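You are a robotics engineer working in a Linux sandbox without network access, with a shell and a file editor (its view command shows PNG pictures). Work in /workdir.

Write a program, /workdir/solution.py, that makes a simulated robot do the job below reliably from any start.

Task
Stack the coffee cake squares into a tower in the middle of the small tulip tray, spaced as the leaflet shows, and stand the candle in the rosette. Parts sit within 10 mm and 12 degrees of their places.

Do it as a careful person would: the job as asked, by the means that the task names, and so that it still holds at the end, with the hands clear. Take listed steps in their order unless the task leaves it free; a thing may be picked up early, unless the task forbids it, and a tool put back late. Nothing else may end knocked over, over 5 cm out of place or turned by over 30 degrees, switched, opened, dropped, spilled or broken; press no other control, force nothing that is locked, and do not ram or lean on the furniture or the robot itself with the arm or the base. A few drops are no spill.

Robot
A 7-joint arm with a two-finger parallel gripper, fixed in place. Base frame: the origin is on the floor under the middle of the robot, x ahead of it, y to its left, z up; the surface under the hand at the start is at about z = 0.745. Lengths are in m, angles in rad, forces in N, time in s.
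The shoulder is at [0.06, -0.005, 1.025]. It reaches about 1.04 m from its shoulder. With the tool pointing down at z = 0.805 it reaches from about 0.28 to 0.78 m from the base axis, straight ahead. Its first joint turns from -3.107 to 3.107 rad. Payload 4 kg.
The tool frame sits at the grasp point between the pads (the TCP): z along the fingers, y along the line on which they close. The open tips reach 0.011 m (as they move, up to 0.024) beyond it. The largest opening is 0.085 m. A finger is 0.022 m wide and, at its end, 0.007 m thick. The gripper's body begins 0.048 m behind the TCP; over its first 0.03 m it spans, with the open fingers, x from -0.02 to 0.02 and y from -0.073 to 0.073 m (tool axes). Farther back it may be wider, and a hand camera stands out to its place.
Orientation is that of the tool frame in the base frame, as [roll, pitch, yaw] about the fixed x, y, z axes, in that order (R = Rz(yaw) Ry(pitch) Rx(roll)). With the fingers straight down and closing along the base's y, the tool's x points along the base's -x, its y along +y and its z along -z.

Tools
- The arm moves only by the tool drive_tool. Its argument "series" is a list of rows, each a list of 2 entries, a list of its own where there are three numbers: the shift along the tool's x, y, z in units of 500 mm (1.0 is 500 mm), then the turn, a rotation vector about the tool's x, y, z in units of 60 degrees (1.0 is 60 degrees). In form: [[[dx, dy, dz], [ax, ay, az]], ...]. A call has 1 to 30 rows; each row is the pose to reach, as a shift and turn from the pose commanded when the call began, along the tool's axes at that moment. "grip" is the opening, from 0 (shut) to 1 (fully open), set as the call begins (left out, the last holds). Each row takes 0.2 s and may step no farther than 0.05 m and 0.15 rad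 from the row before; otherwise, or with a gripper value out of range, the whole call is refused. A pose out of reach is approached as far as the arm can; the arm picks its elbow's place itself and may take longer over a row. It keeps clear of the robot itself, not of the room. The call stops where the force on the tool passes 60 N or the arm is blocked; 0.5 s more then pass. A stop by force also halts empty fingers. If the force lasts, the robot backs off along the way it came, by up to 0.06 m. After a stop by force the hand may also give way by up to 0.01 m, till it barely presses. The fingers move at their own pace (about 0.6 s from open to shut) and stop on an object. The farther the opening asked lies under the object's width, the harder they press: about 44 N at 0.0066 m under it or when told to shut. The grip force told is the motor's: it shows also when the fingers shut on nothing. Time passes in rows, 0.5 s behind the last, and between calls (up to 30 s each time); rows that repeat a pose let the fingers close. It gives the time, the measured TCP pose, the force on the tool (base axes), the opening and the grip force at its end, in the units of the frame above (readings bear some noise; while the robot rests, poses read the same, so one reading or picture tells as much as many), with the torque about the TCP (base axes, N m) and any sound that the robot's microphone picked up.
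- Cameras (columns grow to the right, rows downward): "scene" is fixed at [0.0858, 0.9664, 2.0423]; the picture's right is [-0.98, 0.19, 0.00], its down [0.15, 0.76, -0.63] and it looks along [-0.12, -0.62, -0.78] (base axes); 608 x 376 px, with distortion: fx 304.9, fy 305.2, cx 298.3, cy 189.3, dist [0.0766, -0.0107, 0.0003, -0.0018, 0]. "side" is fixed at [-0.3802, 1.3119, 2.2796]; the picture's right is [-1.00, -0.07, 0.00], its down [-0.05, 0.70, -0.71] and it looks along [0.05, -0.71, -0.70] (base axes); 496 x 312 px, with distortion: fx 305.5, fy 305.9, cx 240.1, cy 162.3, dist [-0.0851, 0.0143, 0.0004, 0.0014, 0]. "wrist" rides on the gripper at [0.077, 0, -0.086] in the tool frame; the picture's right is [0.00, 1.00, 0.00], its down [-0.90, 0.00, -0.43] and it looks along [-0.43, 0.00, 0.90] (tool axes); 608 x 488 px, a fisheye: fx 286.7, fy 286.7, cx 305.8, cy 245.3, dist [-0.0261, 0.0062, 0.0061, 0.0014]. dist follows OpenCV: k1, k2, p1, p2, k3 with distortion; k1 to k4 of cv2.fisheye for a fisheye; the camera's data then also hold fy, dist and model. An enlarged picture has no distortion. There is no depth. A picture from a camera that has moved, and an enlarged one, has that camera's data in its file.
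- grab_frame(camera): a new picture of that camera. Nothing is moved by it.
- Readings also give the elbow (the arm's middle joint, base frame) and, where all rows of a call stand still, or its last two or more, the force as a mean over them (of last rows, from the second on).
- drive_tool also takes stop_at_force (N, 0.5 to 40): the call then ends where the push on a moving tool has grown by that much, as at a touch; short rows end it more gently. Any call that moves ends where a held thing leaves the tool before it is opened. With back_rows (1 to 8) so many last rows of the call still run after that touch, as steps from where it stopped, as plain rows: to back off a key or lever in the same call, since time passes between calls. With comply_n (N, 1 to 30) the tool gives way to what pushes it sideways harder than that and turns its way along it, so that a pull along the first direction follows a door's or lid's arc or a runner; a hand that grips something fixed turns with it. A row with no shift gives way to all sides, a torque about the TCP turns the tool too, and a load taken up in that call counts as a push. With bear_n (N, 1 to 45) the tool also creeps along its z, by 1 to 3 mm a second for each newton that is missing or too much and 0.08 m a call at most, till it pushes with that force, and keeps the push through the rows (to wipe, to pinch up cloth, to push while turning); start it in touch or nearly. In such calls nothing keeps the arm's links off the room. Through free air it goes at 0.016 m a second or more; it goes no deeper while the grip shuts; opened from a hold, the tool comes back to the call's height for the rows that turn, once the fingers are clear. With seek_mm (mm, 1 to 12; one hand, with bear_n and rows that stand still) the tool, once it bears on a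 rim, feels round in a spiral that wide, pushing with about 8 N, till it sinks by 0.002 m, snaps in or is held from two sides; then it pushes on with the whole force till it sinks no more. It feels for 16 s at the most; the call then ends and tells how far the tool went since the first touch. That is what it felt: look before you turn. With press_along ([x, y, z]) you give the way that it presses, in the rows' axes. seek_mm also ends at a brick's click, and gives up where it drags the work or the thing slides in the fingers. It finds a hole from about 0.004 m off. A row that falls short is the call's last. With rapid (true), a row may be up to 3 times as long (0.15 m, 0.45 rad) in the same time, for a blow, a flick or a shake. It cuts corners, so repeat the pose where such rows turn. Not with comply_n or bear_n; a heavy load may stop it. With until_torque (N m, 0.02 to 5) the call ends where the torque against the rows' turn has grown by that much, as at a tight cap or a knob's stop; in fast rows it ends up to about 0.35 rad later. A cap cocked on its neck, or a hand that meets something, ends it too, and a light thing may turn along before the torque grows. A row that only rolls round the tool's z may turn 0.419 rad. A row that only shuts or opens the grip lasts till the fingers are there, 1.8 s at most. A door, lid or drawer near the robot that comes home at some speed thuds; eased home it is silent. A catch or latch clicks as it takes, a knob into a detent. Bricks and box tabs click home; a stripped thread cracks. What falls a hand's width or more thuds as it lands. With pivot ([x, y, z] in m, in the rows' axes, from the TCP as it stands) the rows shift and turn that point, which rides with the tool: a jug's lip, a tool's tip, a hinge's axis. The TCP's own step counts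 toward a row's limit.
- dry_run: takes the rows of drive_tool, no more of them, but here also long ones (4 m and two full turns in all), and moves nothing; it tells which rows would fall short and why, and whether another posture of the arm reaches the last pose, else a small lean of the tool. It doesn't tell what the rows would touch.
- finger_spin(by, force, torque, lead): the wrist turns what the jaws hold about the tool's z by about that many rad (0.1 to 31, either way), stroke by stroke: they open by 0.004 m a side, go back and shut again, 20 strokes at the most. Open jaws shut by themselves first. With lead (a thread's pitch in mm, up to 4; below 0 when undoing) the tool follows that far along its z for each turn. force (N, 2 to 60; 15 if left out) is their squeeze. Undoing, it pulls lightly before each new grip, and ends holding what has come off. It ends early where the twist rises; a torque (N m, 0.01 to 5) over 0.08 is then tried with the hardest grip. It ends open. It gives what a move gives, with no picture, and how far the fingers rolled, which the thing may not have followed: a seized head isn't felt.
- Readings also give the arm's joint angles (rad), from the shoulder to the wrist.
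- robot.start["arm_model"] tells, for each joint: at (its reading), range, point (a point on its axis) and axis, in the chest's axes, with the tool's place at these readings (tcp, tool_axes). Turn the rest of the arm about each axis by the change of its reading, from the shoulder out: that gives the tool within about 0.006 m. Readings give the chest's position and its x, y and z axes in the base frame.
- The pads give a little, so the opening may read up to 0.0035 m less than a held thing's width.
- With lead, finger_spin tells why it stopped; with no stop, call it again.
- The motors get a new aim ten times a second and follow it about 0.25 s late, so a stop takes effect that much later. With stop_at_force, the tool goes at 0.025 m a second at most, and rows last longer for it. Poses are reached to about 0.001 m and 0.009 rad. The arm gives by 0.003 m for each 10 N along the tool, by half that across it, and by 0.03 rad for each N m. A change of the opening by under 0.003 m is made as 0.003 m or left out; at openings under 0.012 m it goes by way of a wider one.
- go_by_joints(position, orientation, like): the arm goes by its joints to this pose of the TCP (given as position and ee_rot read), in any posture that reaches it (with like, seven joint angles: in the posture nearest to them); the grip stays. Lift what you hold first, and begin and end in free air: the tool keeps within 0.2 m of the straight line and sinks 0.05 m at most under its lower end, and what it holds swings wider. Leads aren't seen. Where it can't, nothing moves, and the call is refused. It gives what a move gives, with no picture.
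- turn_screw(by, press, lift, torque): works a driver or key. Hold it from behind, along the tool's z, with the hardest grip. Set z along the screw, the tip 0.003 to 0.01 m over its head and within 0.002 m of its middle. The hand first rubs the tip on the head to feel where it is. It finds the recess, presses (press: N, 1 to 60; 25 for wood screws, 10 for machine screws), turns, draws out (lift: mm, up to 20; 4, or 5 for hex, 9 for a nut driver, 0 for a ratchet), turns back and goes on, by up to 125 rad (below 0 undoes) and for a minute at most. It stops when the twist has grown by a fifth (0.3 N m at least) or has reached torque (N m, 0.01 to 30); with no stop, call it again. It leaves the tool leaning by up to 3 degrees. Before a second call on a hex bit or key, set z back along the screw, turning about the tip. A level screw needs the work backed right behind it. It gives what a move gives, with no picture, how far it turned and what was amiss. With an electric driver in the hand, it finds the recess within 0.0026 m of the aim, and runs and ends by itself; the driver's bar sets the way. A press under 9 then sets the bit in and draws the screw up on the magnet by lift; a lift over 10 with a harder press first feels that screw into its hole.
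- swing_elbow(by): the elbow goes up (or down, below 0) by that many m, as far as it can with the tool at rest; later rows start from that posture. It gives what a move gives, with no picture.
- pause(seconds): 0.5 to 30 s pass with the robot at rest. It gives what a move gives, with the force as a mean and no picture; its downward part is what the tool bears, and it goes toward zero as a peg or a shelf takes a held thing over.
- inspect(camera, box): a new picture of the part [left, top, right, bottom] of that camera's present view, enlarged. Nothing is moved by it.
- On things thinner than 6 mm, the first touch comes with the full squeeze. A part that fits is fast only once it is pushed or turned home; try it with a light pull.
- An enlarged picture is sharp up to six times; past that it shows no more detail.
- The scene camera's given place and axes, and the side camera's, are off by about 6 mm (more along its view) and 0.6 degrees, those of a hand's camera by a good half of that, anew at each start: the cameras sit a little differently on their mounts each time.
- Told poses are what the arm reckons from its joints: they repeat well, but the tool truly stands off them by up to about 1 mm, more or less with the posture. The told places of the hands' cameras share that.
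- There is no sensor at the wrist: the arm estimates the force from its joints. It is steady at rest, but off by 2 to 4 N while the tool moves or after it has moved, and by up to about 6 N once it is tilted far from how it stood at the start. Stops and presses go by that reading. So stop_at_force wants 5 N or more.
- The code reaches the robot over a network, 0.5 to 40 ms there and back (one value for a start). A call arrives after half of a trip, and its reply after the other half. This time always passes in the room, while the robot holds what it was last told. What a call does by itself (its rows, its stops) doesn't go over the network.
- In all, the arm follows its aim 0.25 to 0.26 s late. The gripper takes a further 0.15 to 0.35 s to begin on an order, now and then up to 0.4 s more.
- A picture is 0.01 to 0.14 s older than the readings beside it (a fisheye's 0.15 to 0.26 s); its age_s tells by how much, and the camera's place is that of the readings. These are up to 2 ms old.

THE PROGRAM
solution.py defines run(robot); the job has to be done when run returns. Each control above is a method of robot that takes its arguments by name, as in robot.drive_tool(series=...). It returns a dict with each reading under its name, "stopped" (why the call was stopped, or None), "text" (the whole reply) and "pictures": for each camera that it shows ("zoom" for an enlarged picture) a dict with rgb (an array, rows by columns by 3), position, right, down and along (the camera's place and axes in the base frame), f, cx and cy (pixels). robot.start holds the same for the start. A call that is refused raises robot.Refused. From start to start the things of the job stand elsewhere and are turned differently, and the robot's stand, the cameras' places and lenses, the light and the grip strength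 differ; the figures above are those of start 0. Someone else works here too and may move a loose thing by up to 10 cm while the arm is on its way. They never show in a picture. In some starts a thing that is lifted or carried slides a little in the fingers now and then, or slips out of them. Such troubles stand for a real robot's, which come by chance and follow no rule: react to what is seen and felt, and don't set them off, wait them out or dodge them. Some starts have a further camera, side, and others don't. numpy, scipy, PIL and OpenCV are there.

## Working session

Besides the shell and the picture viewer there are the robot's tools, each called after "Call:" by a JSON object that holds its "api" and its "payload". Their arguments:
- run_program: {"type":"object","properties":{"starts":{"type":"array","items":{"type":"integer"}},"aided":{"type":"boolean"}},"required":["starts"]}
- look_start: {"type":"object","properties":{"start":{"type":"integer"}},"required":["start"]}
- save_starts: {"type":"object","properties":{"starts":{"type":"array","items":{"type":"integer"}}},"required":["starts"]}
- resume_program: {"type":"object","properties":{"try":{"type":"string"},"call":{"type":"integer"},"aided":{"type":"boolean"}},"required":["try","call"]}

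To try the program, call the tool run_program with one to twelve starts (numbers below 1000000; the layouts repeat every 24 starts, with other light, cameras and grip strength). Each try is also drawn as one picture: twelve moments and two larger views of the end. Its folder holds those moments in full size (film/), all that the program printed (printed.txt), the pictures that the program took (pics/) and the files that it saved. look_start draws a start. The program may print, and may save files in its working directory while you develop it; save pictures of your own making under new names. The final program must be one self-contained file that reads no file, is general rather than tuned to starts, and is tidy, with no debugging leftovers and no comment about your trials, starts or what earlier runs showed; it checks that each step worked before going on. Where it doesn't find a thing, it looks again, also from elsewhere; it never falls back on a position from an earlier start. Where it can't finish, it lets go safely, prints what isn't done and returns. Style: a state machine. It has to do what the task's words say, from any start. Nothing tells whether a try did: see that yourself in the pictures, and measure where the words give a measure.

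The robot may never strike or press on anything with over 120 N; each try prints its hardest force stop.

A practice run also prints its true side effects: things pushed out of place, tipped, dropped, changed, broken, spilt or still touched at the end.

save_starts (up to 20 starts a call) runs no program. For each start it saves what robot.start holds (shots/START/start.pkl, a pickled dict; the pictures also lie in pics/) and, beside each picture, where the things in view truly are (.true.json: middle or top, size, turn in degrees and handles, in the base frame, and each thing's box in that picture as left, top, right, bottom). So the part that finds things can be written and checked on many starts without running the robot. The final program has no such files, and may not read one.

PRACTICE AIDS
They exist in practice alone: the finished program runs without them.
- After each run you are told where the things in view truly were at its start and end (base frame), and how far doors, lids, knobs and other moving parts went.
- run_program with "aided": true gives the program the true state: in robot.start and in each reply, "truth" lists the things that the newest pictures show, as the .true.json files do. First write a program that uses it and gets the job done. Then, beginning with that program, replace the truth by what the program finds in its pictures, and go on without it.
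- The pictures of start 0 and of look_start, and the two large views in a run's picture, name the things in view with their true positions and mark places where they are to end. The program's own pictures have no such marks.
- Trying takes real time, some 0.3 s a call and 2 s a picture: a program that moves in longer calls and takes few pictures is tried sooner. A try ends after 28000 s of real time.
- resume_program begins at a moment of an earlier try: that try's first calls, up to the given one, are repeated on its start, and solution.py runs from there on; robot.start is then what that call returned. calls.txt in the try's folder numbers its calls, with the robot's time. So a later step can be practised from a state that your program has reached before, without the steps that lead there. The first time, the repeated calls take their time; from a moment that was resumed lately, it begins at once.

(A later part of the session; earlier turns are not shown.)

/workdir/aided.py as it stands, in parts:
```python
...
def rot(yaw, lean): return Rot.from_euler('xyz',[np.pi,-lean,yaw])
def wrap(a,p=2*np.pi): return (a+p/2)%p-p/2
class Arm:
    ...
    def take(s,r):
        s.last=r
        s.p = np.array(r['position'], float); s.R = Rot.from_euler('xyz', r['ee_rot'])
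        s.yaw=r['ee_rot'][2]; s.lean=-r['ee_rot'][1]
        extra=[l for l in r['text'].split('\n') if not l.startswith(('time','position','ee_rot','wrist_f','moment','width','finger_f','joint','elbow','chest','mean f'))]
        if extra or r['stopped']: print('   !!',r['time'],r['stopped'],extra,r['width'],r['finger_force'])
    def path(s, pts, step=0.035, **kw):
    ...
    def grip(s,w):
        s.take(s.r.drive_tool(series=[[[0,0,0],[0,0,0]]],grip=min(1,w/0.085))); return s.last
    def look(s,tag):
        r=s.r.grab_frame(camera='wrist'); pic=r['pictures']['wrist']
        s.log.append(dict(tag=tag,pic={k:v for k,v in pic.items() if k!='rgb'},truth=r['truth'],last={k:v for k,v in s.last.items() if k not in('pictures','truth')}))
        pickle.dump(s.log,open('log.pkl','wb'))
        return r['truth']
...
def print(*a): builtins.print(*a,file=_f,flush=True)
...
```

Call:
{"api": "run_program", "payload": {"starts": [4,7,10,12,14,15], "aided": true}}

```text
start 4: the program ran to its end; ended at 268 s after 267 calls; force stops 0; side effects: none; picture: runs/011_start4/film.png
truly, at the start (base frame, m): small tulip tray middle [0.578, -0.061, 0.761], turned -88.0 degrees; chocolate-topped cake square middle [0.655, -0.284, 0.773], turned -88.0 degrees; white-iced cake square middle [0.495, -0.366, 0.773], turned -94.0 degrees; white-iced cake square middle [0.655, 0.164, 0.773], turned -91.0 degrees; white-iced cake square middle [0.495, -0.284, 0.773], turned -83.0 degrees; chocolate-topped cake square middle [0.575, -0.366, 0.773], turned -84.0 degrees; chocolate-topped cake square middle [0.735, -0.284, 0.773], turned -85.0 degrees; white-iced cake square middle [0.495, 0.164, 0.773], turned -91.0 degrees; chocolate-topped cake square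 middle [0.575, 0.246, 0.773], turned -90.0 degrees; chocolate-topped cake square middle [0.655, -0.366, 0.773], turned -88.0 degrees; coffee-iced cake square middle [0.575, 0.164, 0.773], turned -96.0 degrees; coffee-iced cake square middle [0.495, 0.246, 0.773], turned -89.0 degrees; coffee-iced cake square middle [0.735, 0.246, 0.773], turned -93.0 degrees; coffee-iced cake square middle [0.575, -0.284, 0.773], turned -85.0 degrees; rosette cake square middle [0.648, 0.268, 0.78], turned 157.0 degrees; candle board middle [0.615, -0.325, 0.759], turned -90.0 degrees
truly, at the end (base frame, m): small tulip tray middle [0.49, -0.05, 0.761], turned -88.0 degrees; chocolate-topped cake square middle [0.565, -0.064, 0.765], turned -89.0 degrees; white-iced cake square middle [0.494, -0.116, 0.767], turned -87.0 degrees; white-iced cake square middle [0.551, -0.049, 0.8], turned 0.0 degrees; white-iced cake square middle [0.486, 0.015, 0.767], turned -90.0 degrees; chocolate-topped cake square middle [0.552, 0.016, 0.767], turned -88.0 degrees; chocolate-topped cake square middle [0.429, -0.116, 0.767], turned -88.0 degrees; white-iced cake square middle [0.427, -0.052, 0.767], turned 2.0 degrees; chocolate-topped cake square middle [0.559, -0.112, 0.767], turned -88.0 degrees; chocolate-topped cake square middle [0.424, 0.013, 0.767], turned -88.0 degrees; coffee-iced cake square middle [0.506, -0.077, 0.809], turned -96.0 degrees; coffee-iced cake square middle [0.483, -0.067, 0.767], turned 8.0 degrees; coffee-iced cake square middle [0.46, -0.08, 0.803], turned -91.0 degrees; coffee-iced cake square middle [0.457, -0.017, 0.803], turned -88.0 degrees; rosette cake square middle [0.476, -0.047, 0.853], turned 170.0 degrees; birthday candle middle [0.343, -0.023, 0.757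], turned -93.0 degrees

start 7: the program ran to its end; ended at 239 s after 259 calls; force stops 0; side effects: none; picture: runs/011_start7/film.png
truly, at the start (base frame, m): small tulip tray middle [0.58, 0.04, 0.761], turned -90.0 degrees; chocolate-topped cake square middle [0.655, -0.184, 0.773], turned -88.0 degrees; white-iced cake square middle [0.532, -0.355, 0.763], turned 63.0 degrees; white-iced cake square middle [0.648, 0.267, 0.773], turned -93.0 degrees; white-iced cake square middle [0.495, -0.184, 0.773], turned -83.0 degrees; chocolate-topped cake square middle [0.575, -0.266, 0.773], turned -84.0 degrees; chocolate-topped cake square middle [0.735, -0.184, 0.773], turned -85.0 degrees; white-iced cake square middle [0.502, 0.268, 0.773], turned 88.0 degrees; chocolate-topped cake square middle [0.578, 0.357, 0.773], turned -86.0 degrees; chocolate-topped cake square middle [0.655, -0.266, 0.773], turned -88.0 degrees; coffee-iced cake square middle [0.568, 0.27, 0.773], turned -98.0 degrees; coffee-iced cake square middle [0.491, 0.355, 0.773], turned -91.0 degrees; coffee-iced cake square middle [0.731, 0.346, 0.773], turned -95.0 degrees; coffee-iced cake square middle [0.575, -0.184, 0.773], turned -85.0 degrees; rosette cake square middle [0.651, 0.349, 0.78], turned -98.0 degrees; birthday candle middle [0.735, -0.266, 0.798], turned -90.0 degrees
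truly, at the end (base frame, m): small tulip tray middle [0.58, 0.04, 0.761], turned -90.0 degrees; chocolate-topped cake square middle [0.58, 0.04, 0.767], turned -90.0 degrees; white-iced cake square middle [0.58, -0.024, 0.767], turned 90.0 degrees; white-iced cake square middle [0.579, 0.103, 0.767], turned -90.0 degrees; white-iced cake square middle [0.516, 0.039, 0.767], turned 0.0 degrees; chocolate-topped cake square middle [0.516, 0.104, 0.767], turned -90.0 degrees; chocolate-topped cake square middle [0.516, -0.024, 0.767], turned -90.0 degrees; white-iced cake square middle [0.644, 0.039, 0.767], turned 180.0 degrees; chocolate-topped cake square middle [0.644, -0.023, 0.767], turned -90.0 degrees; chocolate-topped cake square middle [0.643, 0.104, 0.767], turned -90.0 degrees; coffee-iced cake square middle [0.543, 0.072, 0.803], turned -92.0 degrees; coffee-iced cake square middle [0.597, 0.037, 0.803], turned -86.0 degrees; coffee-iced cake square middle [0.549, 0.007, 0.803], turned -90.0 degrees; coffee-iced cake square middle [0.608, -0.011, 0.803], turned -86.0 degrees; rosette cake square middle [0.579, 0.039, 0.846], turned -90.0 degrees; birthday candle middle [0.579, 0.038, 0.897], turned -90.0 degrees

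start 10: the program ran to its end; ended at 242 s after 251 calls; force stops 0; side effects: none; picture: runs/011_start10/film.png
truly, at the start (base frame, m): small tulip tray middle [0.543, -0.048, 0.761], turned -18.0 degrees; chocolate-topped cake square middle [0.651, -0.298, 0.773], turned -90.0 degrees; white-iced cake square middle [0.488, -0.375, 0.773], turned -96.0 degrees; white-iced cake square middle [0.655, 0.164, 0.773], turned -91.0 degrees; white-iced cake square middle [0.491, -0.293, 0.773], turned -85.0 degrees; chocolate-topped cake square middle [0.568, -0.378, 0.773], turned -86.0 degrees; chocolate-topped cake square middle [0.73, -0.301, 0.773], turned -87.0 degrees; white-iced cake square middle [0.495, 0.164, 0.773], turned -91.0 degrees; chocolate-topped cake square middle [0.575, 0.246, 0.773], turned -90.0 degrees; chocolate-topped cake square middle [0.648, -0.38, 0.773], turned -90.0 degrees; coffee-iced cake square middle [0.575, 0.164, 0.773], turned -96.0 degrees; coffee-iced cake square middle [0.495, 0.246, 0.773], turned -89.0 degrees; coffee-iced cake square middle [0.735, 0.246, 0.773], turned -93.0 degrees; coffee-iced cake square middle [0.571, -0.296, 0.773], turned -87.0 degrees; rosette cake square middle [0.655, 0.246, 0.78], turned -96.0 degrees; birthday candle middle [0.728, -0.383, 0.798], turned -92.0 degrees
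truly, at the end (base frame, m): small tulip tray middle [0.543, -0.048, 0.761], turned -18.0 degrees; chocolate-topped cake square middle [0.543, -0.049, 0.767], turned -108.0 degrees; white-iced cake square middle [0.523, -0.109, 0.767], turned -108.0 degrees; white-iced cake square middle [0.482, -0.03, 0.767], turned -18.0 degrees; white-iced cake square middle [0.563, 0.012, 0.767], turned -108.0 degrees; chocolate-topped cake square middle [0.625, -0.008, 0.767], turned -108.0 degrees; chocolate-topped cake square middle [0.464, -0.09, 0.767], turned -108.0 degrees; white-iced cake square middle [0.604, -0.068, 0.767], turned -18.0 degrees; chocolate-topped cake square middle [0.583, -0.13, 0.767], turned -108.0 degrees; chocolate-topped cake square middle [0.502, 0.032, 0.767], turned -108.0 degrees; coffee-iced cake square middle [0.523, -0.008, 0.803], turned -107.0 degrees; coffee-iced cake square middle [0.583, -0.027, 0.803], turned -108.0 degrees; coffee-iced cake square middle [0.501, -0.069, 0.803], turned -108.0 degrees; coffee-iced cake square middle [0.563, -0.088, 0.803], turned -108.0 degrees; rosette cake square middle [0.543, -0.049, 0.846], turned -108.0 degrees; birthday candle middle [0.542, -0.046, 0.896], turned -92.0 degrees

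start 12: the program ran to its end; ended at 274 s after 284 calls; force stops 0; side effects: none; picture: runs/011_start12/film.png
truly, at the start (base frame, m): small tulip tray middle [0.595, -0.063, 0.761], turned -89.0 degrees; chocolate-topped cake square middle [0.646, -0.286, 0.773], turned -88.0 degrees; white-iced cake square middle [0.489, -0.4, 0.773], turned 162.0 degrees; white-iced cake square middle [0.655, 0.164, 0.773], turned -91.0 degrees; white-iced cake square middle [0.486, -0.287, 0.773], turned -83.0 degrees; chocolate-topped cake square middle [0.566, -0.368, 0.773], turned -84.0 degrees; chocolate-topped cake square middle [0.726, -0.285, 0.773], turned -85.0 degrees; white-iced cake square middle [0.495, 0.164, 0.773], turned -91.0 degrees; chocolate-topped cake square middle [0.571, 0.256, 0.773], turned -73.0 degrees; chocolate-topped cake square middle [0.646, -0.368, 0.773], turned -87.0 degrees; coffee-iced cake square middle [0.593, 0.153, 0.773], turned -90.0 degrees; coffee-iced cake square middle [0.495, 0.246, 0.773], turned -89.0 degrees; coffee-iced cake square middle [0.735, 0.246, 0.773], turned -93.0 degrees; coffee-iced cake square middle [0.566, -0.286, 0.773], turned -84.0 degrees; rosette cake square middle [0.655, 0.246, 0.78], turned -96.0 degrees; birthday candle middle [0.726, -0.367, 0.798], turned -90.0 degrees
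truly, at the end (base frame, m): small tulip tray middle [0.595, -0.063, 0.761], turned -89.0 degrees; chocolate-topped cake square middle [0.594, -0.062, 0.767], turned -89.0 degrees; white-iced cake square middle [0.595, -0.126, 0.767], turned -179.0 degrees; white-iced cake square middle [0.655, 0.164, 0.773], turned -91.0 degrees; white-iced cake square middle [0.594, 0.002, 0.767], turned -89.0 degrees; chocolate-topped cake square middle [0.66, -0.125, 0.767], turned -89.0 degrees; chocolate-topped cake square middle [0.533, -0.127, 0.767], turned -89.0 degrees; white-iced cake square middle [0.658, -0.062, 0.767], turned 1.0 degrees; chocolate-topped cake square middle [0.529, 0.001, 0.767], turned -89.0 degrees; chocolate-topped cake square middle [0.656, 0.003, 0.767], turned -89.0 degrees; coffee-iced cake square middle [0.627, -0.03, 0.803], turned -89.0 degrees; coffee-iced cake square middle [0.627, -0.092, 0.803], turned -89.0 degrees; coffee-iced cake square middle [0.565, -0.094, 0.803], turned -89.0 degrees; coffee-iced cake square middle [0.562, -0.03, 0.803], turned -90.0 degrees; rosette cake square middle [0.596, -0.062, 0.846], turned -89.0 degrees; birthday candle middle [0.593, -0.062, 0.896], turned -90.0 degrees

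start 14: the program ran to its end; ended at 255 s after 268 calls; force stops 0; side effects: none; picture: runs/011_start14/film.png
truly, at the start (base frame, m): small tulip tray middle [0.58, -0.06, 0.761], turned -90.0 degrees; chocolate-topped cake square middle [0.659, -0.275, 0.773], turned -58.0 degrees; white-iced cake square middle [0.535, -0.454, 0.763], turned -171.0 degrees; white-iced cake square middle [0.655, 0.164, 0.773], turned -91.0 degrees; white-iced cake square middle [0.495, -0.284, 0.773], turned -83.0 degrees; chocolate-topped cake square middle [0.575, -0.366, 0.773], turned -84.0 degrees; chocolate-topped cake square middle [0.735, -0.284, 0.773], turned -85.0 degrees; white-iced cake square middle [0.495, 0.164, 0.773], turned -91.0 degrees; chocolate-topped cake square middle [0.575, 0.246, 0.773], turned -90.0 degrees; chocolate-topped cake square middle [0.655, -0.366, 0.773], turned -88.0 degrees; coffee-iced cake square middle [0.575, 0.164, 0.773], turned -96.0 degrees; coffee-iced cake square middle [0.495, 0.246, 0.773], turned -89.0 degrees; coffee-iced cake square middle [0.735, 0.246, 0.773], turned -93.0 degrees; coffee-iced cake square middle [0.575, -0.284, 0.773], turned -85.0 degrees; rosette cake square middle [0.655, 0.246, 0.78], turned -96.0 degrees; birthday candle middle [0.735, -0.366, 0.798], turned -90.0 degrees
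truly, at the end (base frame, m): small tulip tray middle [0.58, -0.06, 0.761], turned -90.0 degrees; chocolate-topped cake square middle [0.644, 0.005, 0.767], turned -90.0 degrees; white-iced cake square middle [0.579, 0.005, 0.767], turned 180.0 degrees; white-iced cake square middle [0.58, -0.124, 0.767], turned -90.0 degrees; white-iced cake square middle [0.516, -0.059, 0.767], turned 0.0 degrees; chocolate-topped cake square middle [0.58, -0.06, 0.767], turned -90.0 degrees; chocolate-topped cake square middle [0.515, -0.123, 0.767], turned -90.0 degrees; white-iced cake square middle [0.643, -0.059, 0.767], turned 0.0 degrees; chocolate-topped cake square middle [0.645, -0.124, 0.767], turned -90.0 degrees; chocolate-topped cake square middle [0.518, 0.005, 0.767], turned -90.0 degrees; coffee-iced cake square middle [0.548, -0.028, 0.803], turned -90.0 degrees; coffee-iced cake square middle [0.611, -0.028, 0.803], turned -90.0 degrees; coffee-iced cake square middle [0.549, -0.093, 0.803], turned -89.0 degrees; coffee-iced cake square middle [0.613, -0.092, 0.803], turned -90.0 degrees; rosette cake square middle [0.581, -0.06, 0.846], turned -89.0 degrees; birthday candle middle [0.582, -0.057, 0.896], turned -90.0 degrees

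start 15: the program ran to its end; ended at 254 s after 276 calls; force stops 0; side effects: none; picture: runs/011_start15/film.png
truly, at the start (base frame, m): small tulip tray middle [0.541, -0.084, 0.761], turned 6.0 degrees; chocolate-topped cake square middle [0.655, -0.284, 0.773], turned -88.0 degrees; white-iced cake square middle [0.495, -0.366, 0.773], turned -94.0 degrees; white-iced cake square middle [0.648, 0.165, 0.773], turned -93.0 degrees; white-iced cake square middle [0.495, -0.284, 0.773], turned -83.0 degrees; chocolate-topped cake square middle [0.561, -0.367, 0.773], turned -178.0 degrees; chocolate-topped cake square middle [0.735, -0.284, 0.773], turned -85.0 degrees; white-iced cake square middle [0.489, 0.17, 0.773], turned -93.0 degrees; chocolate-topped cake square middle [0.571, 0.249, 0.773], turned -92.0 degrees; chocolate-topped cake square middle [0.655, -0.366, 0.773], turned -88.0 degrees; coffee-iced cake square middle [0.568, 0.167, 0.773], turned -98.0 degrees; coffee-iced cake square middle [0.491, 0.252, 0.773], turned -91.0 degrees; coffee-iced cake square middle [0.731, 0.244, 0.773], turned -95.0 degrees; coffee-iced cake square middle [0.575, -0.284, 0.773], turned -85.0 degrees; rosette cake square middle [0.651, 0.247, 0.78], turned -98.0 degrees; birthday candle middle [0.735, -0.366, 0.798], turned -90.0 degrees
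truly, at the end (base frame, m): small tulip tray middle [0.541, -0.084, 0.761], turned 6.0 degrees; chocolate-topped cake square middle [0.542, -0.084, 0.767], turned -84.0 degrees; white-iced cake square middle [0.548, -0.148, 0.767], turned -84.0 degrees; white-iced cake square middle [0.605, -0.077, 0.767], turned 6.0 degrees; white-iced cake square middle [0.536, -0.021, 0.767], turned -84.0 degrees; chocolate-topped cake square middle [0.599, -0.013, 0.767], turned -173.0 degrees; chocolate-topped cake square middle [0.485, -0.155, 0.767], turned -84.0 degrees; white-iced cake square middle [0.478, -0.092, 0.767], turned 6.0 degrees; chocolate-topped cake square middle [0.612, -0.141, 0.767], turned -84.0 degrees; chocolate-topped cake square middle [0.471, -0.026, 0.767], turned -84.0 degrees; coffee-iced cake square middle [0.507, -0.055, 0.803], turned -84.0 degrees; coffee-iced cake square middle [0.569, -0.048, 0.803], turned -84.0 degrees; coffee-iced cake square middle [0.514, -0.119, 0.803], turned -84.0 degrees; coffee-iced cake square middle [0.578, -0.111, 0.803], turned -83.0 degrees; rosette cake square middle [0.542, -0.085, 0.846], turned -84.0 degrees; birthday candle middle [0.542, -0.084, 0.897], turned -89.0 degrees
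```

```bash
cd /workdir; cat > odd.py <<'E'
import sys,re
for f in sys.argv[1:]:
    print('==',f)
    L=open(f).read().split('\n'); cur=None; prev=None
    for k,l in enumerate(L):
        if ' pick ' in l: cur=l; prev=None; shown=False
        flag=False
        m=re.match(r'\s+(lifted|above|down) \S+ \S+ \S+ \[(.*)\] (\S+) (\S+)',l)
        if m:
            v=[float(x) for x in m[2].split()]
            if prev is None: flag=abs(v[0])>2.5 or abs(v[1])>2.5 or int(m[3])>2
            else: flag=max(abs(a-b) for a,b in zip(v,prev))>2 or int(m[3])>2
            prev=v
        if '!!' in l and 'row 1:' not in l: flag=True
        if 'moved' in l and (not 'placed' in l or 'moved' in L[k-1]): flag=True
        if 'moved end' in l: flag=True
        if flag:
            if cur and not shown: print(cur); shown=True
            if m: print(L[k-1][:100])
            print(l[:110])
E
python3 odd.py runs/011_start{7,12,14,15,10}/out.txt; head -60 runs/011_start4/out.txt | tail -n +2 | cut -c1-120
```

```text
== runs/011_start7/out.txt
choco 1 1 pick ('choco', [0.655, -0.266, 0.773], -88.0, 0) 0.03 0 0.015
   grip 36.2 0.0485 2.0
   lifted 37.7 0.044 0.0 [ 13.9 -22.2 108.3] 0 1
     moved lost ('choco', [0.667, -0.245, 0.773], -87.0, 0)
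choco -1 -1 pick ('choco', [0.735, -0.184, 0.773], -85.0, 0) 0.09 0.1 0.0139
   !! 83.9 stopped in row 4: the held thing left the tool; the commanded pose is now the measured one ['stoppe
   !! 83.9 stopped in row 4: the held thing left the tool; the commanded pose is now the measured on
   lifted 83.9 0.044 0.0 [-4.6 -0.5 82.9] 0 0
     moved lost ('choco', [0.737, -0.183, 0.773], -85.0, 0)
white 0 1 pick ('white', [0.648, 0.267, 0.773], -93.0, 0) -0.05 0 0.0146
   !! 136.0 stopped in row 7: the held thing left the tool; the commanded pose is now the measured one ['stopp
coffe -0.5 -0.5 pick ('coffe', [0.731, 0.346, 0.773], -95.0, 0) -0.09 0.3 0.0119
   !! 198.1 stopped in row 2: the held thing left the tool; the commanded pose is now the measured one ['stopp
   !! 198.1 stopped in row 2: the held thing left the tool; the commanded pose is now the measured o
   lifted 198.1 0.0451 1.9 [-3.3  0.3 28.1] 1 0
   above 201.0 0.0451 2.3 [-3.3  0.  27.9] 1 0
   down 202.5 0.0455 3.2 [-2.3  0.6 23.2] 0 0
     moved placed ('coffe', [0.597, 0.037, 0.803], -86.0, 0)
     moved placed ('coffe', [0.549, 0.007, 0.803], -90.0, 0)
     moved placed ('coffe', [0.608, -0.011, 0.803], -86.0, 0)
roset 0 0 pick ('roset', [0.651, 0.349, 0.78], -98.0, 0) -0.14 0 0.0149
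     moved end ('birth', [0.579, 0.038, 0.897], -90.0, 1)
== runs/011_start12/out.txt
choco -1 -1 pick ('choco', [0.726, -0.285, 0.773], -85.0, 0) 0.09 0.1 0.0139
   !! 83.0 stopped in row 4: the held thing left the tool; the commanded pose is now the measured one ['stoppe
   !! 83.0 stopped in row 4: the held thing left the tool; the commanded pose is now the measured on
   lifted 83.0 0.0444 0.0 [-5.1 -0.6 75.2] 0 0
choco -1 -1 pick ('choco', [0.727, -0.284, 0.773], -85.0, 0) 0.09 0.1 0.0139
   grip 88.0 0.0456 1.4
   lifted 90.0 0.044 0.1 [ -9.   -1.5 111.6] 0 0
white -1 0 pick ('white', [0.486, -0.287, 0.773], -83.0, 0) 0.12 0 0.0149
   !! 126.8 stopped in row 5: the held thing left the tool; the commanded pose is now the measured one ['stopp
white -1 0 pick ('white', [0.485, -0.286, 0.773], -83.0, 0) 0.12 0 0.0149
     moved lost ('white', [0.485, -0.284, 0.773], -83.0, 0)
white -1 0 pick ('white', [0.485, -0.284, 0.773], -83.0, 0) 0.12 0 0.0149
   !! 140.3 stopped in row 4: the held thing left the tool; the commanded pose is now the measured one ['stopp
     moved lost ('white', [0.483, -0.282, 0.773], -83.0, 0)
white 0 1 pick ('white', [0.483, -0.282, 0.773], -83.0, 0) 0.12 0 0.0149
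   !! 145.9 stopped in row 5: the held thing left the tool; the commanded pose is now the measured one ['stopp
coffe -0.5 -0.5 pick ('coffe', [0.735, 0.246, 0.773], -93.0, 0) -0.05 0.1 0.0139
   grip 219.8 0.0452 1.9
   lifted 221.4 0.0444 0.0 [ -9.5  -0.7 111.1] 0 0
roset 0 0 pick ('roset', [0.655, 0.246, 0.78], -96.0, 0) -0.1 0 0.0149
   lifted 242.8 0.0449 1.9 [ 0.1 -0.7 13.9] 0 0
   above 245.4 0.0449 1.0 [ 0.3 -0.5 17.7] 1 0
     moved end ('birth', [0.593, -0.062, 0.896], -90.0, 6)
== runs/011_start14/out.txt
choco -1 1 pick ('choco', [0.655, -0.366, 0.773], -88.0, 0) 0.03 0.1 0.014
     moved hover ('choco', [0.662, -0.31, 0.773], -89.0, 0)
choco -1 1 pick ('choco', [0.662, -0.31, 0.773], -89.0, 0) 0.02 0 0.015
     moved hover ('choco', [0.665, -0.283, 0.773], -89.0, 0)
choco -1 -1 pick ('choco', [0.735, -0.284, 0.773], -85.0, 0) 0.09 0.2 0.0129
   !! 86.4 stopped in row 4: the held thing left the tool; the commanded pose is now the measured one ['stoppe
   !! 86.4 stopped in row 4: the held thing left the tool; the commanded pose is now the measured on
   lifted 86.4 0.0437 0.0 [-11.4  -0.2  76.7] 0 0
white 1 0 pick ('white', [0.495, 0.164, 0.773], -91.0, 0) -0.02 0 0.015
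     moved placed ('white', [0.643, -0.059, 0.767], 0.0, 0)
roset 0 0 pick ('roset', [0.655, 0.246, 0.78], -96.0, 0) -0.1 0 0.0149
   !! 222.8 stopped in row 6: the held thing left the tool; the commanded pose is now the measured one ['heard
   !! 222.8 stopped in row 6: the held thing left the tool; the commanded pose is now the measured o
   lifted 222.8 0.044 0.0 [  4.2   3.9 122.5] 3 1
     moved lost ('roset', [0.659, 0.242, 0.783], -95.0, 2)
roset 0 0 pick ('roset', [0.659, 0.242, 0.783], -95.0, 2) -0.09 0 0.0149
     moved hover ('roset', [0.659, 0.241, 0.78], -94.0, 0)
roset 0 0 pick ('roset', [0.659, 0.241, 0.78], -94.0, 0) -0.07 0 0.0149
     moved end ('birth', [0.582, -0.057, 0.896], -90.0, 6)
== runs/011_start15/out.txt
choco 1 -1 pick ('choco', [0.571, 0.249, 0.773], -92.0, 0) -0.03 0 0.0145
   lifted 49.2 0.0449 1.4 [ 0.9 -0.1 19.7] 0 0
   above 52.1 0.0449 1.1 [ 0.9 -0.4 26.6] 0 0
   above 52.1 0.0449 1.1 [ 0.9 -0.4 26.6] 0 0
   down 54.1 0.0451 2.9 [ 0.9 -0.3 23.3] 0 0
choco -1 1 pick ('choco', [0.655, -0.366, 0.773], -88.0, 0) 0.03 0.1 0.014
   !! 65.3 stopped in row 11: the held thing left the tool; the commanded pose is now the measured one ['stopp
   !! 65.3 stopped in row 11: the held thing left the tool; the commanded pose is now the measured o
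   above 66.2 0.0449 1.9 [ 0.7  0.2 22.3] 0 0
white 1 0 pick ('white', [0.489, 0.17, 0.773], -93.0, 0) -0.05 0 0.0149
   !! 91.2 stopped in row 4: the held thing left the tool; the commanded pose is now the measured one ['stoppe
white 0 1 pick ('white', [0.495, -0.284, 0.773], -83.0, 0) 0.12 0 0.014
     moved placed ('white', [0.536, -0.021, 0.767], -84.0, 0)
white 0 -1 pick ('white', [0.495, -0.366, 0.773], -94.0, 0) -0.07 0 0.0149
   above 144.2 0.0449 1.8 [ 0.2  0.4 27.7] 0 0
   down 146.1 0.0451 3.1 [-0.2  0.5 23.1] 0 0
coffe 0.5 -0.5 pick ('coffe', [0.575, -0.284, 0.773], -85.0, 0) 0.09 0 0.0149
   !! 168.9 stopped in row 4: the held thing left the tool; the commanded pose is now the measured one ['stopp
coffe 0.5 -0.5 pick ('coffe', [0.575, -0.285, 0.773], -85.0, 0) 0.09 0 0.0149
   !! 175.0 stopped in row 3: the held thing left the tool; the commanded pose is now the measured one ['stopp
roset 0 0 pick ('roset', [0.651, 0.247, 0.78], -98.0, 0) -0.14 0 0.0149
   !! 221.3 stopped in row 6: the held thing left the tool; the commanded pose is now the measured one ['stopp
   !! 221.3 stopped in row 6: the held thing left the tool; the commanded pose is now the measured o
   lifted 221.3 0.0444 0.1 [ -4.3  -4.6 104.2] 0 -1
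     moved lost ('roset', [0.647, 0.252, 0.78], -99.0, 0)
roset 0 0 pick ('roset', [0.647, 0.252, 0.78], -99.0, 0) -0.16 0 0.0148
     moved end ('birth', [0.542, -0.084, 0.897], -89.0, 2)
== runs/011_start10/out.txt
coffe 0.5 0.5 pick ('coffe', [0.495, 0.246, 0.773], -89.0, 0) 0.02 0 0.015
   !! 154.8 stopped in row 3: the held thing left the tool; the commanded pose is now the measured one ['stopp
roset 0 0 pick ('roset', [0.655, 0.246, 0.78], -96.0, 0) -0.1 0 0.0149
     moved end ('birth', [0.542, -0.046, 0.896], -92.0, 6)
choco 0 0 pick ('choco', [0.655, -0.284, 0.773], -88.0, 0) 0.03 0 0.015
   !! 25.5 stopped in row 1: the held thing left the tool; the commanded pose is now the measured one ['stopped in row 1
   grip 25.5 0.0446 2.6
   lifted 27.0 0.0446 1.5 [ 2.6  0.7 19.2] 0 0
   above 29.1 0.0446 1.8 [ 2.4  0.6 19.1] 1 0
   down 31.0 0.0454 3.0 [-1.9  0.  18.8] 4 0
   want [ 0.578 -0.061] 2 0.0515
     moved placed ('small', [0.49, -0.05, 0.761], -88.0, 0)
     moved placed ('choco', [0.564, -0.062, 0.767], -88.0, 0)
choco 1 1 pick ('choco', [0.575, -0.366, 0.773], -84.0, 0) 0.1 0 0.0149
   grip 39.0 0.0443 2.5
   lifted 40.5 0.0443 2.1 [ 1.   0.2 20.6] 0 0
   above 43.2 0.0443 2.1 [ 0.5 -0.5 21.1] 0 0
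   down 45.2 0.0443 2.3 [ 0.5  0.1 21.1] 0 0
   want [0.5517 0.0162] 2 0.0526
     moved placed ('choco', [0.552, 0.016, 0.767], -88.0, 0)
choco 1 -1 pick ('choco', [0.575, 0.246, 0.773], -90.0, 0) 0.0 0 0.0144
   grip 53.3 0.0439 2.7
   lifted 55.5 0.0439 2.3 [-0.5  0.4 21.7] 0 0
   above 58.3 0.0439 2.3 [-0.6  0.3 21.8] 0 0
   down 60.2 0.0446 4.6 [-0.8 -0.1 21.9] 1 0
   want [ 0.5562 -0.1117] 2 0.0518
     moved placed ('choco', [0.559, -0.112, 0.767], -88.0, 0)
choco -1 1 pick ('choco', [0.655, -0.366, 0.773], -88.0, 0) 0.03 0.1 0.014
   grip 68.5 0.0446 1.8
   lifted 70.1 0.0446 1.7 [-0.2 -0.1 20.8] 0 0
   above 73.2 0.0446 2.2 [-1.1 -0.1 20.8] 1 0
   down 75.2 0.0446 1.9 [-0.5  0.2 20.7] 0 0
   want [0.4238 0.0127] 2 0.0526
     moved placed ('choco', [0.424, 0.013, 0.767], -88.0, 0)
choco -1 -1 pick ('choco', [0.735, -0.284, 0.773], -85.0, 0) 0.09 0.2 0.0129
   grip 84.1 0.0439 2.2
   lifted 85.6 0.0439 2.4 [-0.4  0.4 21.5] 0 0
   above 88.3 0.0439 3.1 [-1.   0.1 20.6] 0 0
   down 90.3 0.0439 3.2 [-1.3  0.3 20.6] 0 0
   want [ 0.4283 -0.1152] 2 0.0518
     moved placed ('choco', [0.429, -0.116, 0.767], -88.0, 0)
white 1 0 pick ('white', [0.655, 0.164, 0.773], -91.0, 0) -0.02 0 0.015
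   grip 98.5 0.0446 2.1
   lifted 100.0 0.0446 2.3 [ 0.3 -0.1 20.8] 0 0
   above 103.2 0.0446 1.9 [-0.4 -0.5 20.9] 0 0
   down 105.6 0.0443 4.6 [0.5 0.3 3.8] 0 0
   want [ 0.554  -0.0468] 2 0.0518
     moved placed ('white', [0.554, -0.046, 0.8], 2.0, 0)
white -1 0 pick ('white', [0.495, 0.164, 0.773], -91.0, 0) -0.02 0 0.015
   grip 115.2 0.0446 1.8
   lifted 116.7 0.0446 2.0 [ 0.3 -0.3 21.2] 0 0
   above 119.8 0.0446 2.1 [ 0.  -0.5 21.1] 1 0
   down 121.9 0.0446 1.6 [ 0.6 -0.1 20.4] 0 0
   want [ 0.426  -0.0522] 2 0.0526
     moved placed ('white', [0.426, -0.052, 0.767], 2.0, 0)
white 0 1 pick ('white', [0.495, -0.284, 0.773], -83.0, 0) 0.12 0 0.014
   grip 130.4 0.0439 2.5
   lifted 131.9 0.0439 1.9 [-0.   0.2 19.6] 0 0
   above 134.3 0.0439 2.7 [ 0.4  0.1 20.5] 0 0
   down 136.4 0.0439 2.1 [-0.1 -0.2 19.9] 0 0
   want [0.4878 0.014 ] 2 0.0518
     moved placed ('white', [0.488, 0.014, 0.767], -88.0, 0)
white 0 -1 pick ('white', [0.495, -0.366, 0.773], -94.0, 0) -0.07 0 0.0149
```

```bash
cd /workdir; f(){ sed -e "s/stopped in \(row [0-9]*\): the held thing left the tool; the commanded pose is now the measured one/LEFT \1/g" $1; }; f runs/011_start12/out.txt | awk '/^choco -1 -1|^white -1 0|^white 0 1|^coffe -0.5 -0.5/{p=1} /want/{if(p)print; p=0} p' | cut -c1-130; echo;  f runs/011_start7/out.txt | awk '/^white 0 1|^coffe -0.5 -0.5/{p=1} /want/{if(p)print; p=0} p' | cut -c1-130; echo; f runs/011_start15/out.txt | awk '/^choco -1 1|^white 1 0|^coffe 0.5 -0.5/{p=1} /want/{if(p)print; p=0} p' | cut -c1-130; grep -h heard runs/011*/out.txt | cut -c1-200; grep -h "grip " runs/01[01]*/out.txt | awk 'NF==4{print $3,$4}' | sort | awk '{a[$1]=a[$1]" "$2} END{for(k in a)print k,a[k]}' | sort
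```

```text
choco -1 -1 pick ('choco', [0.726, -0.285, 0.773], -85.0, 0) 0.09 0.1 0.0139
   grip 81.7 0.0428 17.1
   !! 83.0 LEFT row 4 ['LEFT row 4'] 0.0444 0.0
   lifted 83.0 0.0444 0.0 [-5.1 -0.6 75.2] 0 0
choco -1 -1 pick ('choco', [0.727, -0.284, 0.773], -85.0, 0) 0.09 0.1 0.0139
   !! 88.0 LEFT row 1 ['LEFT row 1'] 0.0456 1.4
   grip 88.0 0.0456 1.4
   lifted 90.0 0.044 0.1 [ -9.   -1.5 111.6] 0 0
choco -1 -1 pick ('choco', [0.727, -0.283, 0.773], -85.0, 0) 0.09 0.1 0.0139
   grip 93.9 0.0449 1.9
   lifted 95.4 0.0449 2.5 [ 0.3 -1.2 18.1] 0 0
   above 97.9 0.0449 1.8 [ 0.7 -0.7 18.1] 0 0
   down 100.6 0.0449 2.0 [ 0.7 -1.1 18.5] 0 0
   want [ 0.5321 -0.1281] 1 0.0517
white -1 0 pick ('white', [0.486, -0.287, 0.773], -83.0, 0) 0.12 0 0.0149
   !! 125.3 LEFT row 1 ['LEFT row 1'] 0.0452 4.2
   grip 125.3 0.0452 4.2
   !! 126.8 LEFT row 5 ['LEFT row 5'] 0.0444 0.1
   lifted 126.8 0.0444 0.1 [ -0.2  -1.4 103.1] 0 0
white -1 0 pick ('white', [0.485, -0.286, 0.773], -83.0, 0) 0.12 0 0.0149
   !! 131.5 LEFT row 1 ['LEFT row 1'] 0.0456 2.2
   grip 131.5 0.0456 2.2
   lifted 133.6 0.0444 0.1 [ 1.000e-01 -2.300e+00  1.122e+02] 0 0
     moved lost ('white', [0.485, -0.284, 0.773], -83.0, 0)
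white -1 0 pick ('white', [0.485, -0.284, 0.773], -83.0, 0) 0.12 0 0.0149
   grip 139.2 0.044 6.6
   !! 140.3 LEFT row 4 ['LEFT row 4'] 0.0444 0.2
   lifted 140.3 0.0444 0.2 [-2.3 -1.5 78. ] 0 0
     moved lost ('white', [0.483, -0.282, 0.773], -83.0, 0)
white 0 1 pick ('white', [0.483, -0.282, 0.773], -83.0, 0) 0.12 0 0.0149
   !! 144.6 LEFT row 1 ['LEFT row 1'] 0.0456 2.6
   grip 144.6 0.0456 2.6
   !! 145.9 LEFT row 5 ['LEFT row 5'] 0.044 0.2
   lifted 145.9 0.044 0.2 [ 0.2  0.8 93.3] 0 0
white 0 1 pick ('white', [0.484, -0.283, 0.773], -83.0, 0) 0.12 0 0.0149
   grip 149.8 0.0452 2.1
   lifted 151.8 0.0444 2.8 [ 0.1 -0.9 21.1] 0 0
   above 154.2 0.0444 1.9 [ 0.2 -1.  20.9] 0 0
   down 156.2 0.0444 2.2 [ 0.1 -0.8 20.3] 0 0
   want [0.5939 0.001 ] 1 0.052
coffe -0.5 -0.5 pick ('coffe', [0.735, 0.246, 0.773], -93.0, 0) -0.05 0.1 0.0139
   !! 219.8 LEFT row 1 ['LEFT row 1'] 0.0452 1.9
   grip 219.8 0.0452 1.9
   lifted 221.4 0.0444 0.0 [ -9.5  -0.7 111.1] 0 0
coffe -0.5 -0.5 pick ('coffe', [0.735, 0.246, 0.773], -93.0, 0) -0.05 0.1 0.0139
   grip 225.3 0.0449 2.6
   lifted 226.8 0.0444 2.1 [ 0.2 -0.1 17.6] 0 0
   above 229.6 0.0444 2.0 [ 0.7 -0.7 18.3] 1 0
   down 231.2 0.0444 1.8 [ 0.8 -0.7 18.3] 0 0
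   want [ 0.5636 -0.0956] 1 0.0524

white 0 1 pick ('white', [0.648, 0.267, 0.773], -93.0, 0) -0.05 0 0.0146
   grip 130.6 0.0448 2.1
   lifted 132.1 0.0448 1.5 [-0.8 -0.  21.1] 1 0
   above 133.8 0.0448 2.2 [-0.4  0.2 20.8] 1 0
   !! 136.0 LEFT row 7 ['LEFT row 7'] 0.0448 2.0
   down 136.0 0.0448 2.0 [-0.5  0.5 21.4] 0 0
   want [0.58  0.104] 0 0.0514
coffe -0.5 -0.5 pick ('coffe', [0.731, 0.346, 0.773], -95.0, 0) -0.09 0.3 0.0119
   grip 197.2 0.0396 14.2
   !! 198.1 LEFT row 2 ['LEFT row 2'] 0.0451 1.9
   lifted 198.1 0.0451 1.9 [-3.3  0.3 28.1] 1 0
   above 201.0 0.0451 2.3 [-3.3  0.  27.9] 1 0
   down 202.5 0.0455 3.2 [-2.3  0.6 23.2] 0 0
   want [0.548 0.008] 0 0.0525

choco -1 1 pick ('choco', [0.655, -0.366, 0.773], -88.0, 0) 0.03 0.1 0.014
   grip 61.1 0.0449 2.2
   lifted 62.6 0.0449 1.7 [ 0.8  0.  18.5] 0 0
   !! 65.3 LEFT row 11 ['LEFT row 11'] 0.0449 2.2
   above 66.2 0.0449 1.9 [ 0.7  0.2 22.3] 0 0
   down 68.2 0.0449 1.5 [ 0.5 -0.4 21.5] 0 0
   want [ 0.4707 -0.027 ] 6 0.0528
white 1 0 pick ('white', [0.489, 0.17, 0.773], -93.0, 0) -0.05 0 0.0149
   grip 90.0 0.0449 1.7
   !! 91.2 LEFT row 4 ['LEFT row 4'] 0.0437 0.0
   lifted 91.2 0.0437 0.0 [-1.1 -1.  88.2] 0 -1
white 1 0 pick ('white', [0.648, 0.165, 0.773], -93.0, 0) -0.05 0 0.0146
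   grip 95.6 0.0444 1.2
   lifted 97.1 0.0444 1.6 [ 0.2 -0.  21.5] 0 0
   above 100.4 0.0444 1.6 [ 0.6  0.1 20.5] 0 0
   down 102.3 0.0444 2.2 [ 0.7  0.8 21.6] 0 0
   want [ 0.6046 -0.0773] 6 0.0524
coffe 0.5 -0.5 pick ('coffe', [0.575, -0.284, 0.773], -85.0, 0) 0.09 0 0.0149
   grip 167.8 0.0432 15.2
   !! 168.9 LEFT row 4 ['LEFT row 4'] 0.0451 0.0
   lifted 168.9 0.0451 0.0 [ 0.4  0.5 71.6] 0 0
coffe 0.5 -0.5 pick ('coffe', [0.575, -0.285, 0.773], -85.0, 0) 0.09 0 0.0149
   grip 174.0 0.0439 15.4
   !! 175.0 LEFT row 3 ['LEFT row 3'] 0.0444 0.1
   lifted 175.0 0.0444 0.1 [ 0.2  0.6 57.1] 0 0
coffe 0.5 -0.5 pick ('coffe', [0.575, -0.286, 0.773], -85.0, 0) 0.09 0 0.0149
   !! 179.6 LEFT row 1 ['LEFT row 1'] 0.0444 2.1
   grip 179.6 0.0444 2.1
   lifted 181.3 0.0444 0.8 [ 1.  -0.1 19.7] 0 0
   above 182.8 0.0444 1.2 [ 1.4 -0.5 19.8] 0 0
   down 184.3 0.0444 1.4 [ 0.8 -0.1 19.9] 1 0
   want [ 0.5762 -0.1125] 6 0.0524
   !! 222.8 stopped in row 6: the held thing left the tool; the commanded pose is now the measured one ['heard: thud', 'stopped in row 6: the held thing left the tool; the commanded pose is now the me
   !! 268.1 None ['heard: thud'] 0.0299 0.1
0.0396  14.2
0.04  19.0
0.0428  17.1
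0.0432  15.2 3.6
0.0433  4.4
0.0436  2.4
0.0437  13.5 3.0 3.8
0.0439  15.4 2.2 2.5 2.7 3.5
0.044  4.4 6.6
0.0441  2.7 2.8 3.5 6.7
0.0443  2.5 2.5
0.0444  1.2 1.5 1.5 1.6 2.0 2.1 2.1 2.4 2.5 2.5 2.9 2.9
0.0446  1.8 1.8 2.0 2.1 2.6 3.1
0.0447  1.7 1.7 1.7 1.8 2.0 2.1 2.2 2.3
0.0448  1.8 1.9 1.9 1.9 2.0 2.0 2.1 2.1 2.2 2.3 2.3 2.4 2.4 2.6 2.9
0.0449  1.3 1.4 1.6 1.6 1.7 1.7 1.8 1.9 1.9 1.9 2.0 2.2 2.2 2.2 2.4 2.6 2.9
0.0451  1.5 1.7 1.8 1.9
0.0452  1.2 1.7 1.9 1.9 2.0 2.1 2.3 4.2
0.0454  3.2
0.0456  1.4 2.2 2.6
0.0457  1.0
0.0461  0.8
0.0466  0.1
0.0485  2.0
0.052  2.0
```

```bash
cd /workdir; python3 - <<'E'
s=open('aided.py').read()
open('alib.py','w').write(s[:s.index('def run')])
E
cat > exp.py <<'E'
def run(robot):
    a=Arm(robot)
    a.take(robot.go_by_joints(position=[0.55,-0.3,1.0],orientation=[np.pi,0,0],like=[-0.5,0.4,0,1.4,0,1.1,0]))
    T=a.look('survey')
    spots=[[0.495,-0.284],[0.495,-0.366],[0.575,-0.284],[0.575,-0.366],[0.655,-0.284]]
    k=0
    for lean in (0,0.2,0.4):
      for depth in (0.014,0.017,0.020,0.023,0.026,0.029):
        c=spots[k%5]; k+=1
        out=[]
        a.path([[*a.p[:2],0.87,a.yaw,a.lean],[*c,0.87,0,lean]],grip=0.06/0.085)
        for rep in range(4):
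            T=robot.grab_frame(camera='wrist')['truth']
            t=min([t for t in T if 'square' in t['name']],key=lambda t:np.linalg.norm(np.array(t['centre'][:2])-c))
            yaw=wrap(np.radians(t['yaw']),np.pi/2)
            g=np.array([*t['centre'][:2],0.791-depth+0.006])-rot(yaw,lean).apply([0,0,0.0165])
            a.path([[*g[:2],max(a.p[2],g[2]),yaw,lean],[*g,yaw,lean]],step=0.02)
            r1=a.grip(0.044); r2=robot.pause(seconds=0.5)
            for _ in range(2):
                if a.path([[*g[:2],g[2]+0.03,yaw,lean]],step=0.025): break
            T=robot.grab_frame(camera='wrist')['truth']
            t=min([t for t in T if 'square' in t['name']],key=lambda t:np.linalg.norm(np.array(t['centre'][:2])-c))
            out.append('%.1f/%.1f %.1f/%.1f ff%.1f dz%.1f t%d'%(r1['width']*1e3,r1['finger_force'],r2['width']*1e3,r2['finger_force'],a.last['finger_force'],(t['centre'][2]-0.773-(a.p[2]-g[2]))*1e3,t['tilt']))
            if t['centre'][2]>0.776:
                for _ in range(2):
                    if a.path([[*g[:2],a.p[2]-(t['centre'][2]-0.773)+0.0005,yaw,lean]],step=0.02): break
            a.grip(0.06)
        print('R',lean,depth,' | '.join(out))
E
cat alib.py exp.py > solution.py
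```

```text
(no output)
```

Call:
{"api": "run_program", "payload": {"starts": [0], "aided": true}}

```text
start 0: the program ran to its end; ended at 537 s after 605 calls; force stops 1, the hardest at 65 N; side effects: none; picture: runs/012_start0/film.png
truly, at the start (base frame, m): small tulip tray middle [0.587, -0.058, 0.761], turned -89.0 degrees; chocolate-topped cake square middle [0.655, -0.284, 0.773], turned -88.0 degrees; white-iced cake square middle [0.495, -0.366, 0.773], turned -94.0 degrees; white-iced cake square middle [0.655, 0.164, 0.773], turned -91.0 degrees; white-iced cake square middle [0.495, -0.284, 0.773], turned -83.0 degrees; chocolate-topped cake square middle [0.575, -0.366, 0.773], turned -84.0 degrees; chocolate-topped cake square middle [0.735, -0.284, 0.773], turned -85.0 degrees; white-iced cake square middle [0.495, 0.164, 0.773], turned -92.0 degrees; chocolate-topped cake square middle [0.575, 0.246, 0.773], turned -90.0 degrees; chocolate-topped cake square middle [0.655, -0.366, 0.773], turned -88.0 degrees; coffee-iced cake square middle [0.575, 0.164, 0.773], turned -96.0 degrees; coffee-iced cake square middle [0.495, 0.246, 0.773], turned -89.0 degrees; coffee-iced cake square middle [0.735, 0.246, 0.773], turned -93.0 degrees; coffee-iced cake square middle [0.575, -0.284, 0.773], turned -85.0 degrees; rosette cake square middle [0.655, 0.246, 0.78], turned -96.0 degrees; birthday candle middle [0.735, -0.366, 0.798], turned -90.0 degrees
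truly, at the end (base frame, m): small tulip tray middle [0.587, -0.058, 0.761], turned -89.0 degrees; chocolate-topped cake square middle [0.657, -0.286, 0.773], turned -88.0 degrees; white-iced cake square middle [0.497, -0.369, 0.773], turned -94.0 degrees; white-iced cake square middle [0.655, 0.164, 0.773], turned -91.0 degrees; white-iced cake square middle [0.51, -0.293, 0.773], turned -83.0 degrees; chocolate-topped cake square middle [0.585, -0.379, 0.773], turned -83.0 degrees; chocolate-topped cake square middle [0.736, -0.285, 0.773], turned -85.0 degrees; white-iced cake square middle [0.495, 0.164, 0.773], turned -92.0 degrees; chocolate-topped cake square middle [0.575, 0.246, 0.773], turned -90.0 degrees; chocolate-topped cake square middle [0.635, -0.351, 0.779], turned 126.0 degrees; coffee-iced cake square middle [0.575, 0.164, 0.773], turned -96.0 degrees; coffee-iced cake square middle [0.495, 0.246, 0.773], turned -89.0 degrees; coffee-iced cake square middle [0.735, 0.246, 0.773], turned -93.0 degrees; coffee-iced cake square middle [0.586, -0.289, 0.773], turned -86.0 degrees; rosette cake square middle [0.655, 0.246, 0.78], turned -96.0 degrees; birthday candle middle [0.736, -0.367, 0.798], turned -90.0 degrees
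```

```bash
cd /workdir; d=$(ls -d runs/* | tail -1); grep ^R $d/out.txt; grep -c '!!' $d/out.txt
```

```text
R 0 0.014 44.9/2.3 44.9/2.6 ff1.9 dz-0.8 t1 | 43.9/2.7 43.9/2.0 ff2.0 dz-0.8 t0 | 44.4/2.6 44.4/2.2 ff1.7 dz-0.3 t0 | 43.2/3.6 43.2/2.4 ff3.3 dz-1.3 t1
R 0 0.017 44.4/2.3 44.4/2.3 ff1.9 dz-0.1 t1 | 43.9/3.1 43.9/2.4 ff2.3 dz-1.1 t0 | 44.4/1.4 44.4/2.0 ff1.8 dz-0.4 t0 | 44.9/1.4 44.9/2.3 ff1.9 dz-0.5 t0
R 0 0.02 43.9/2.9 43.9/2.2 ff2.6 dz-1.1 t0 | 44.4/1.8 44.4/2.2 ff2.1 dz-0.3 t1 | 43.9/2.7 43.9/2.5 ff2.2 dz-0.5 t0 | 43.9/2.3 43.9/2.7 ff2.0 dz-0.5 t0
R 0 0.023 44.4/1.8 44.4/1.9 ff2.6 dz0.7 t0 | 43.7/4.4 43.7/4.5 ff2.8 dz13.3 t0 | 44.9/2.1 44.9/1.9 ff1.9 dz0.0 t0 | 43.7/3.1 43.7/2.7 ff2.6 dz-0.5 t0
R 0 0.026 43.9/2.3 43.9/2.1 ff2.2 dz1.5 t0 | 44.4/1.9 44.4/2.0 ff2.0 dz-0.7 t0 | 43.2/3.5 43.7/3.2 ff2.7 dz-0.4 t1 | 44.9/1.5 44.9/2.0 ff1.6 dz-0.6 t0
R 0 0.029 43.9/3.3 43.9/2.6 ff2.4 dz0.4 t0 | 46.0/10.8 46.0/11.1 ff1.9 dz7.6 t0 | 42.1/4.1 42.3/4.5 ff3.8 dz6.9 t0 | 44.4/1.9 44.4/2.5 ff2.0 dz-0.4 t0
R 0.2 0.014 43.2/3.5 43.2/2.8 ff3.4 dz-0.5 t0 | 44.4/1.3 44.9/1.7 ff1.8 dz-0.2 t0 | 43.9/2.5 43.9/2.7 ff2.0 dz-1.5 t0 | 44.4/2.3 44.4/2.4 ff2.1 dz-0.7 t0
R 0.2 0.017 43.2/4.4 43.2/3.1 ff3.1 dz-0.5 t1 | 44.9/2.2 44.9/2.1 ff1.9 dz0.2 t1 | 43.9/2.6 43.9/2.9 ff2.4 dz-1.0 t1 | 44.4/2.8 44.4/2.4 ff1.8 dz-0.5 t0
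R 0.2 0.02 44.9/1.9 44.9/2.5 ff1.7 dz-0.4 t0 | 44.9/2.0 44.9/1.4 ff1.6 dz14.1 t0 | 43.2/1.5 43.2/1.3 ff1.4 dz0.8 t0 | 44.4/0.7 44.4/0.6 ff0.8 dz-0.8 t0
R 0.2 0.023 43.2/2.8 43.7/2.9 ff2.7 dz-0.5 t1 | 43.2/4.0 43.2/4.2 ff3.3 dz-0.7 t0 | 44.4/2.3 44.4/2.4 ff2.1 dz0.3 t0 | 44.9/1.8 44.9/1.7 ff1.4 dz-0.3 t0
R 0.2 0.026 43.9/2.4 43.9/2.5 ff2.4 dz-0.9 t1 | 44.4/2.5 44.4/2.7 ff1.5 dz-0.4 t0 | 42.8/2.7 43.2/3.4 ff3.3 dz-0.9 t0 | 45.3/8.2 45.3/8.6 ff2.4 dz8.8 t0
R 0.2 0.029 44.4/1.8 44.4/2.4 ff2.3 dz0.5 t0 | 44.9/1.4 44.9/2.3 ff1.1 dz0.1 t0 | 43.2/3.3 43.2/2.9 ff3.5 dz-0.6 t0 | 44.4/1.4 44.9/1.7 ff1.1 dz-0.7 t0
R 0.4 0.014 43.9/2.2 43.9/2.8 ff2.2 dz-0.3 t1 | 44.4/2.0 44.4/2.1 ff1.8 dz-1.0 t0 | 42.8/3.7 42.8/3.4 ff3.0 dz-0.7 t0 | 43.7/2.9 43.7/2.7 ff2.9 dz-0.5 t0
R 0.4 0.017 43.2/2.0 43.2/2.6 ff1.6 dz-0.6 t1 | 44.4/0.7 44.4/1.1 ff1.2 dz0.1 t0 | 43.2/2.2 43.2/1.6 ff1.3 dz-0.1 t0 | 44.4/0.7 44.4/1.0 ff0.5 dz-0.2 t0
R 0.4 0.02 43.9/2.2 43.9/2.7 ff2.3 dz-0.1 t0 | 44.4/2.3 44.4/1.7 ff2.0 dz-0.5 t0 | 42.8/3.9 42.8/3.6 ff3.2 dz-0.8 t0 | 43.9/2.3 43.9/2.2 ff2.0 dz-0.1 t0
R 0.4 0.023 44.4/1.8 44.4/1.9 ff2.0 dz-0.1 t0 | 45.3/8.4 45.3/8.6 ff2.5 dz9.5 t0 | 44.4/2.2 44.4/1.8 ff1.9 dz0.3 t1 | 38.4/15.4 42.8/5.3 ff2.6 dz9.5 t0
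R 0.4 0.026 44.9/1.9 44.9/2.1 ff2.0 dz-0.8 t0 | 43.9/2.2 43.9/2.7 ff2.1 dz-1.0 t0 | 44.9/2.0 44.9/2.1 ff1.9 dz-0.6 t0 | 43.2/2.0 43.7/2.5 ff3.3 dz-0.7 t0
R 0.4 0.029 44.9/1.8 44.9/2.1 ff2.4 dz-0.5 t0 | 43.9/2.9 43.9/3.1 ff2.2 dz0.2 t0 | 44.4/2.6 44.4/1.7 ff2.0 dz-0.4 t0 | 42.8/3.0 43.2/3.2 ff2.9 dz-0.5 t0
212
```

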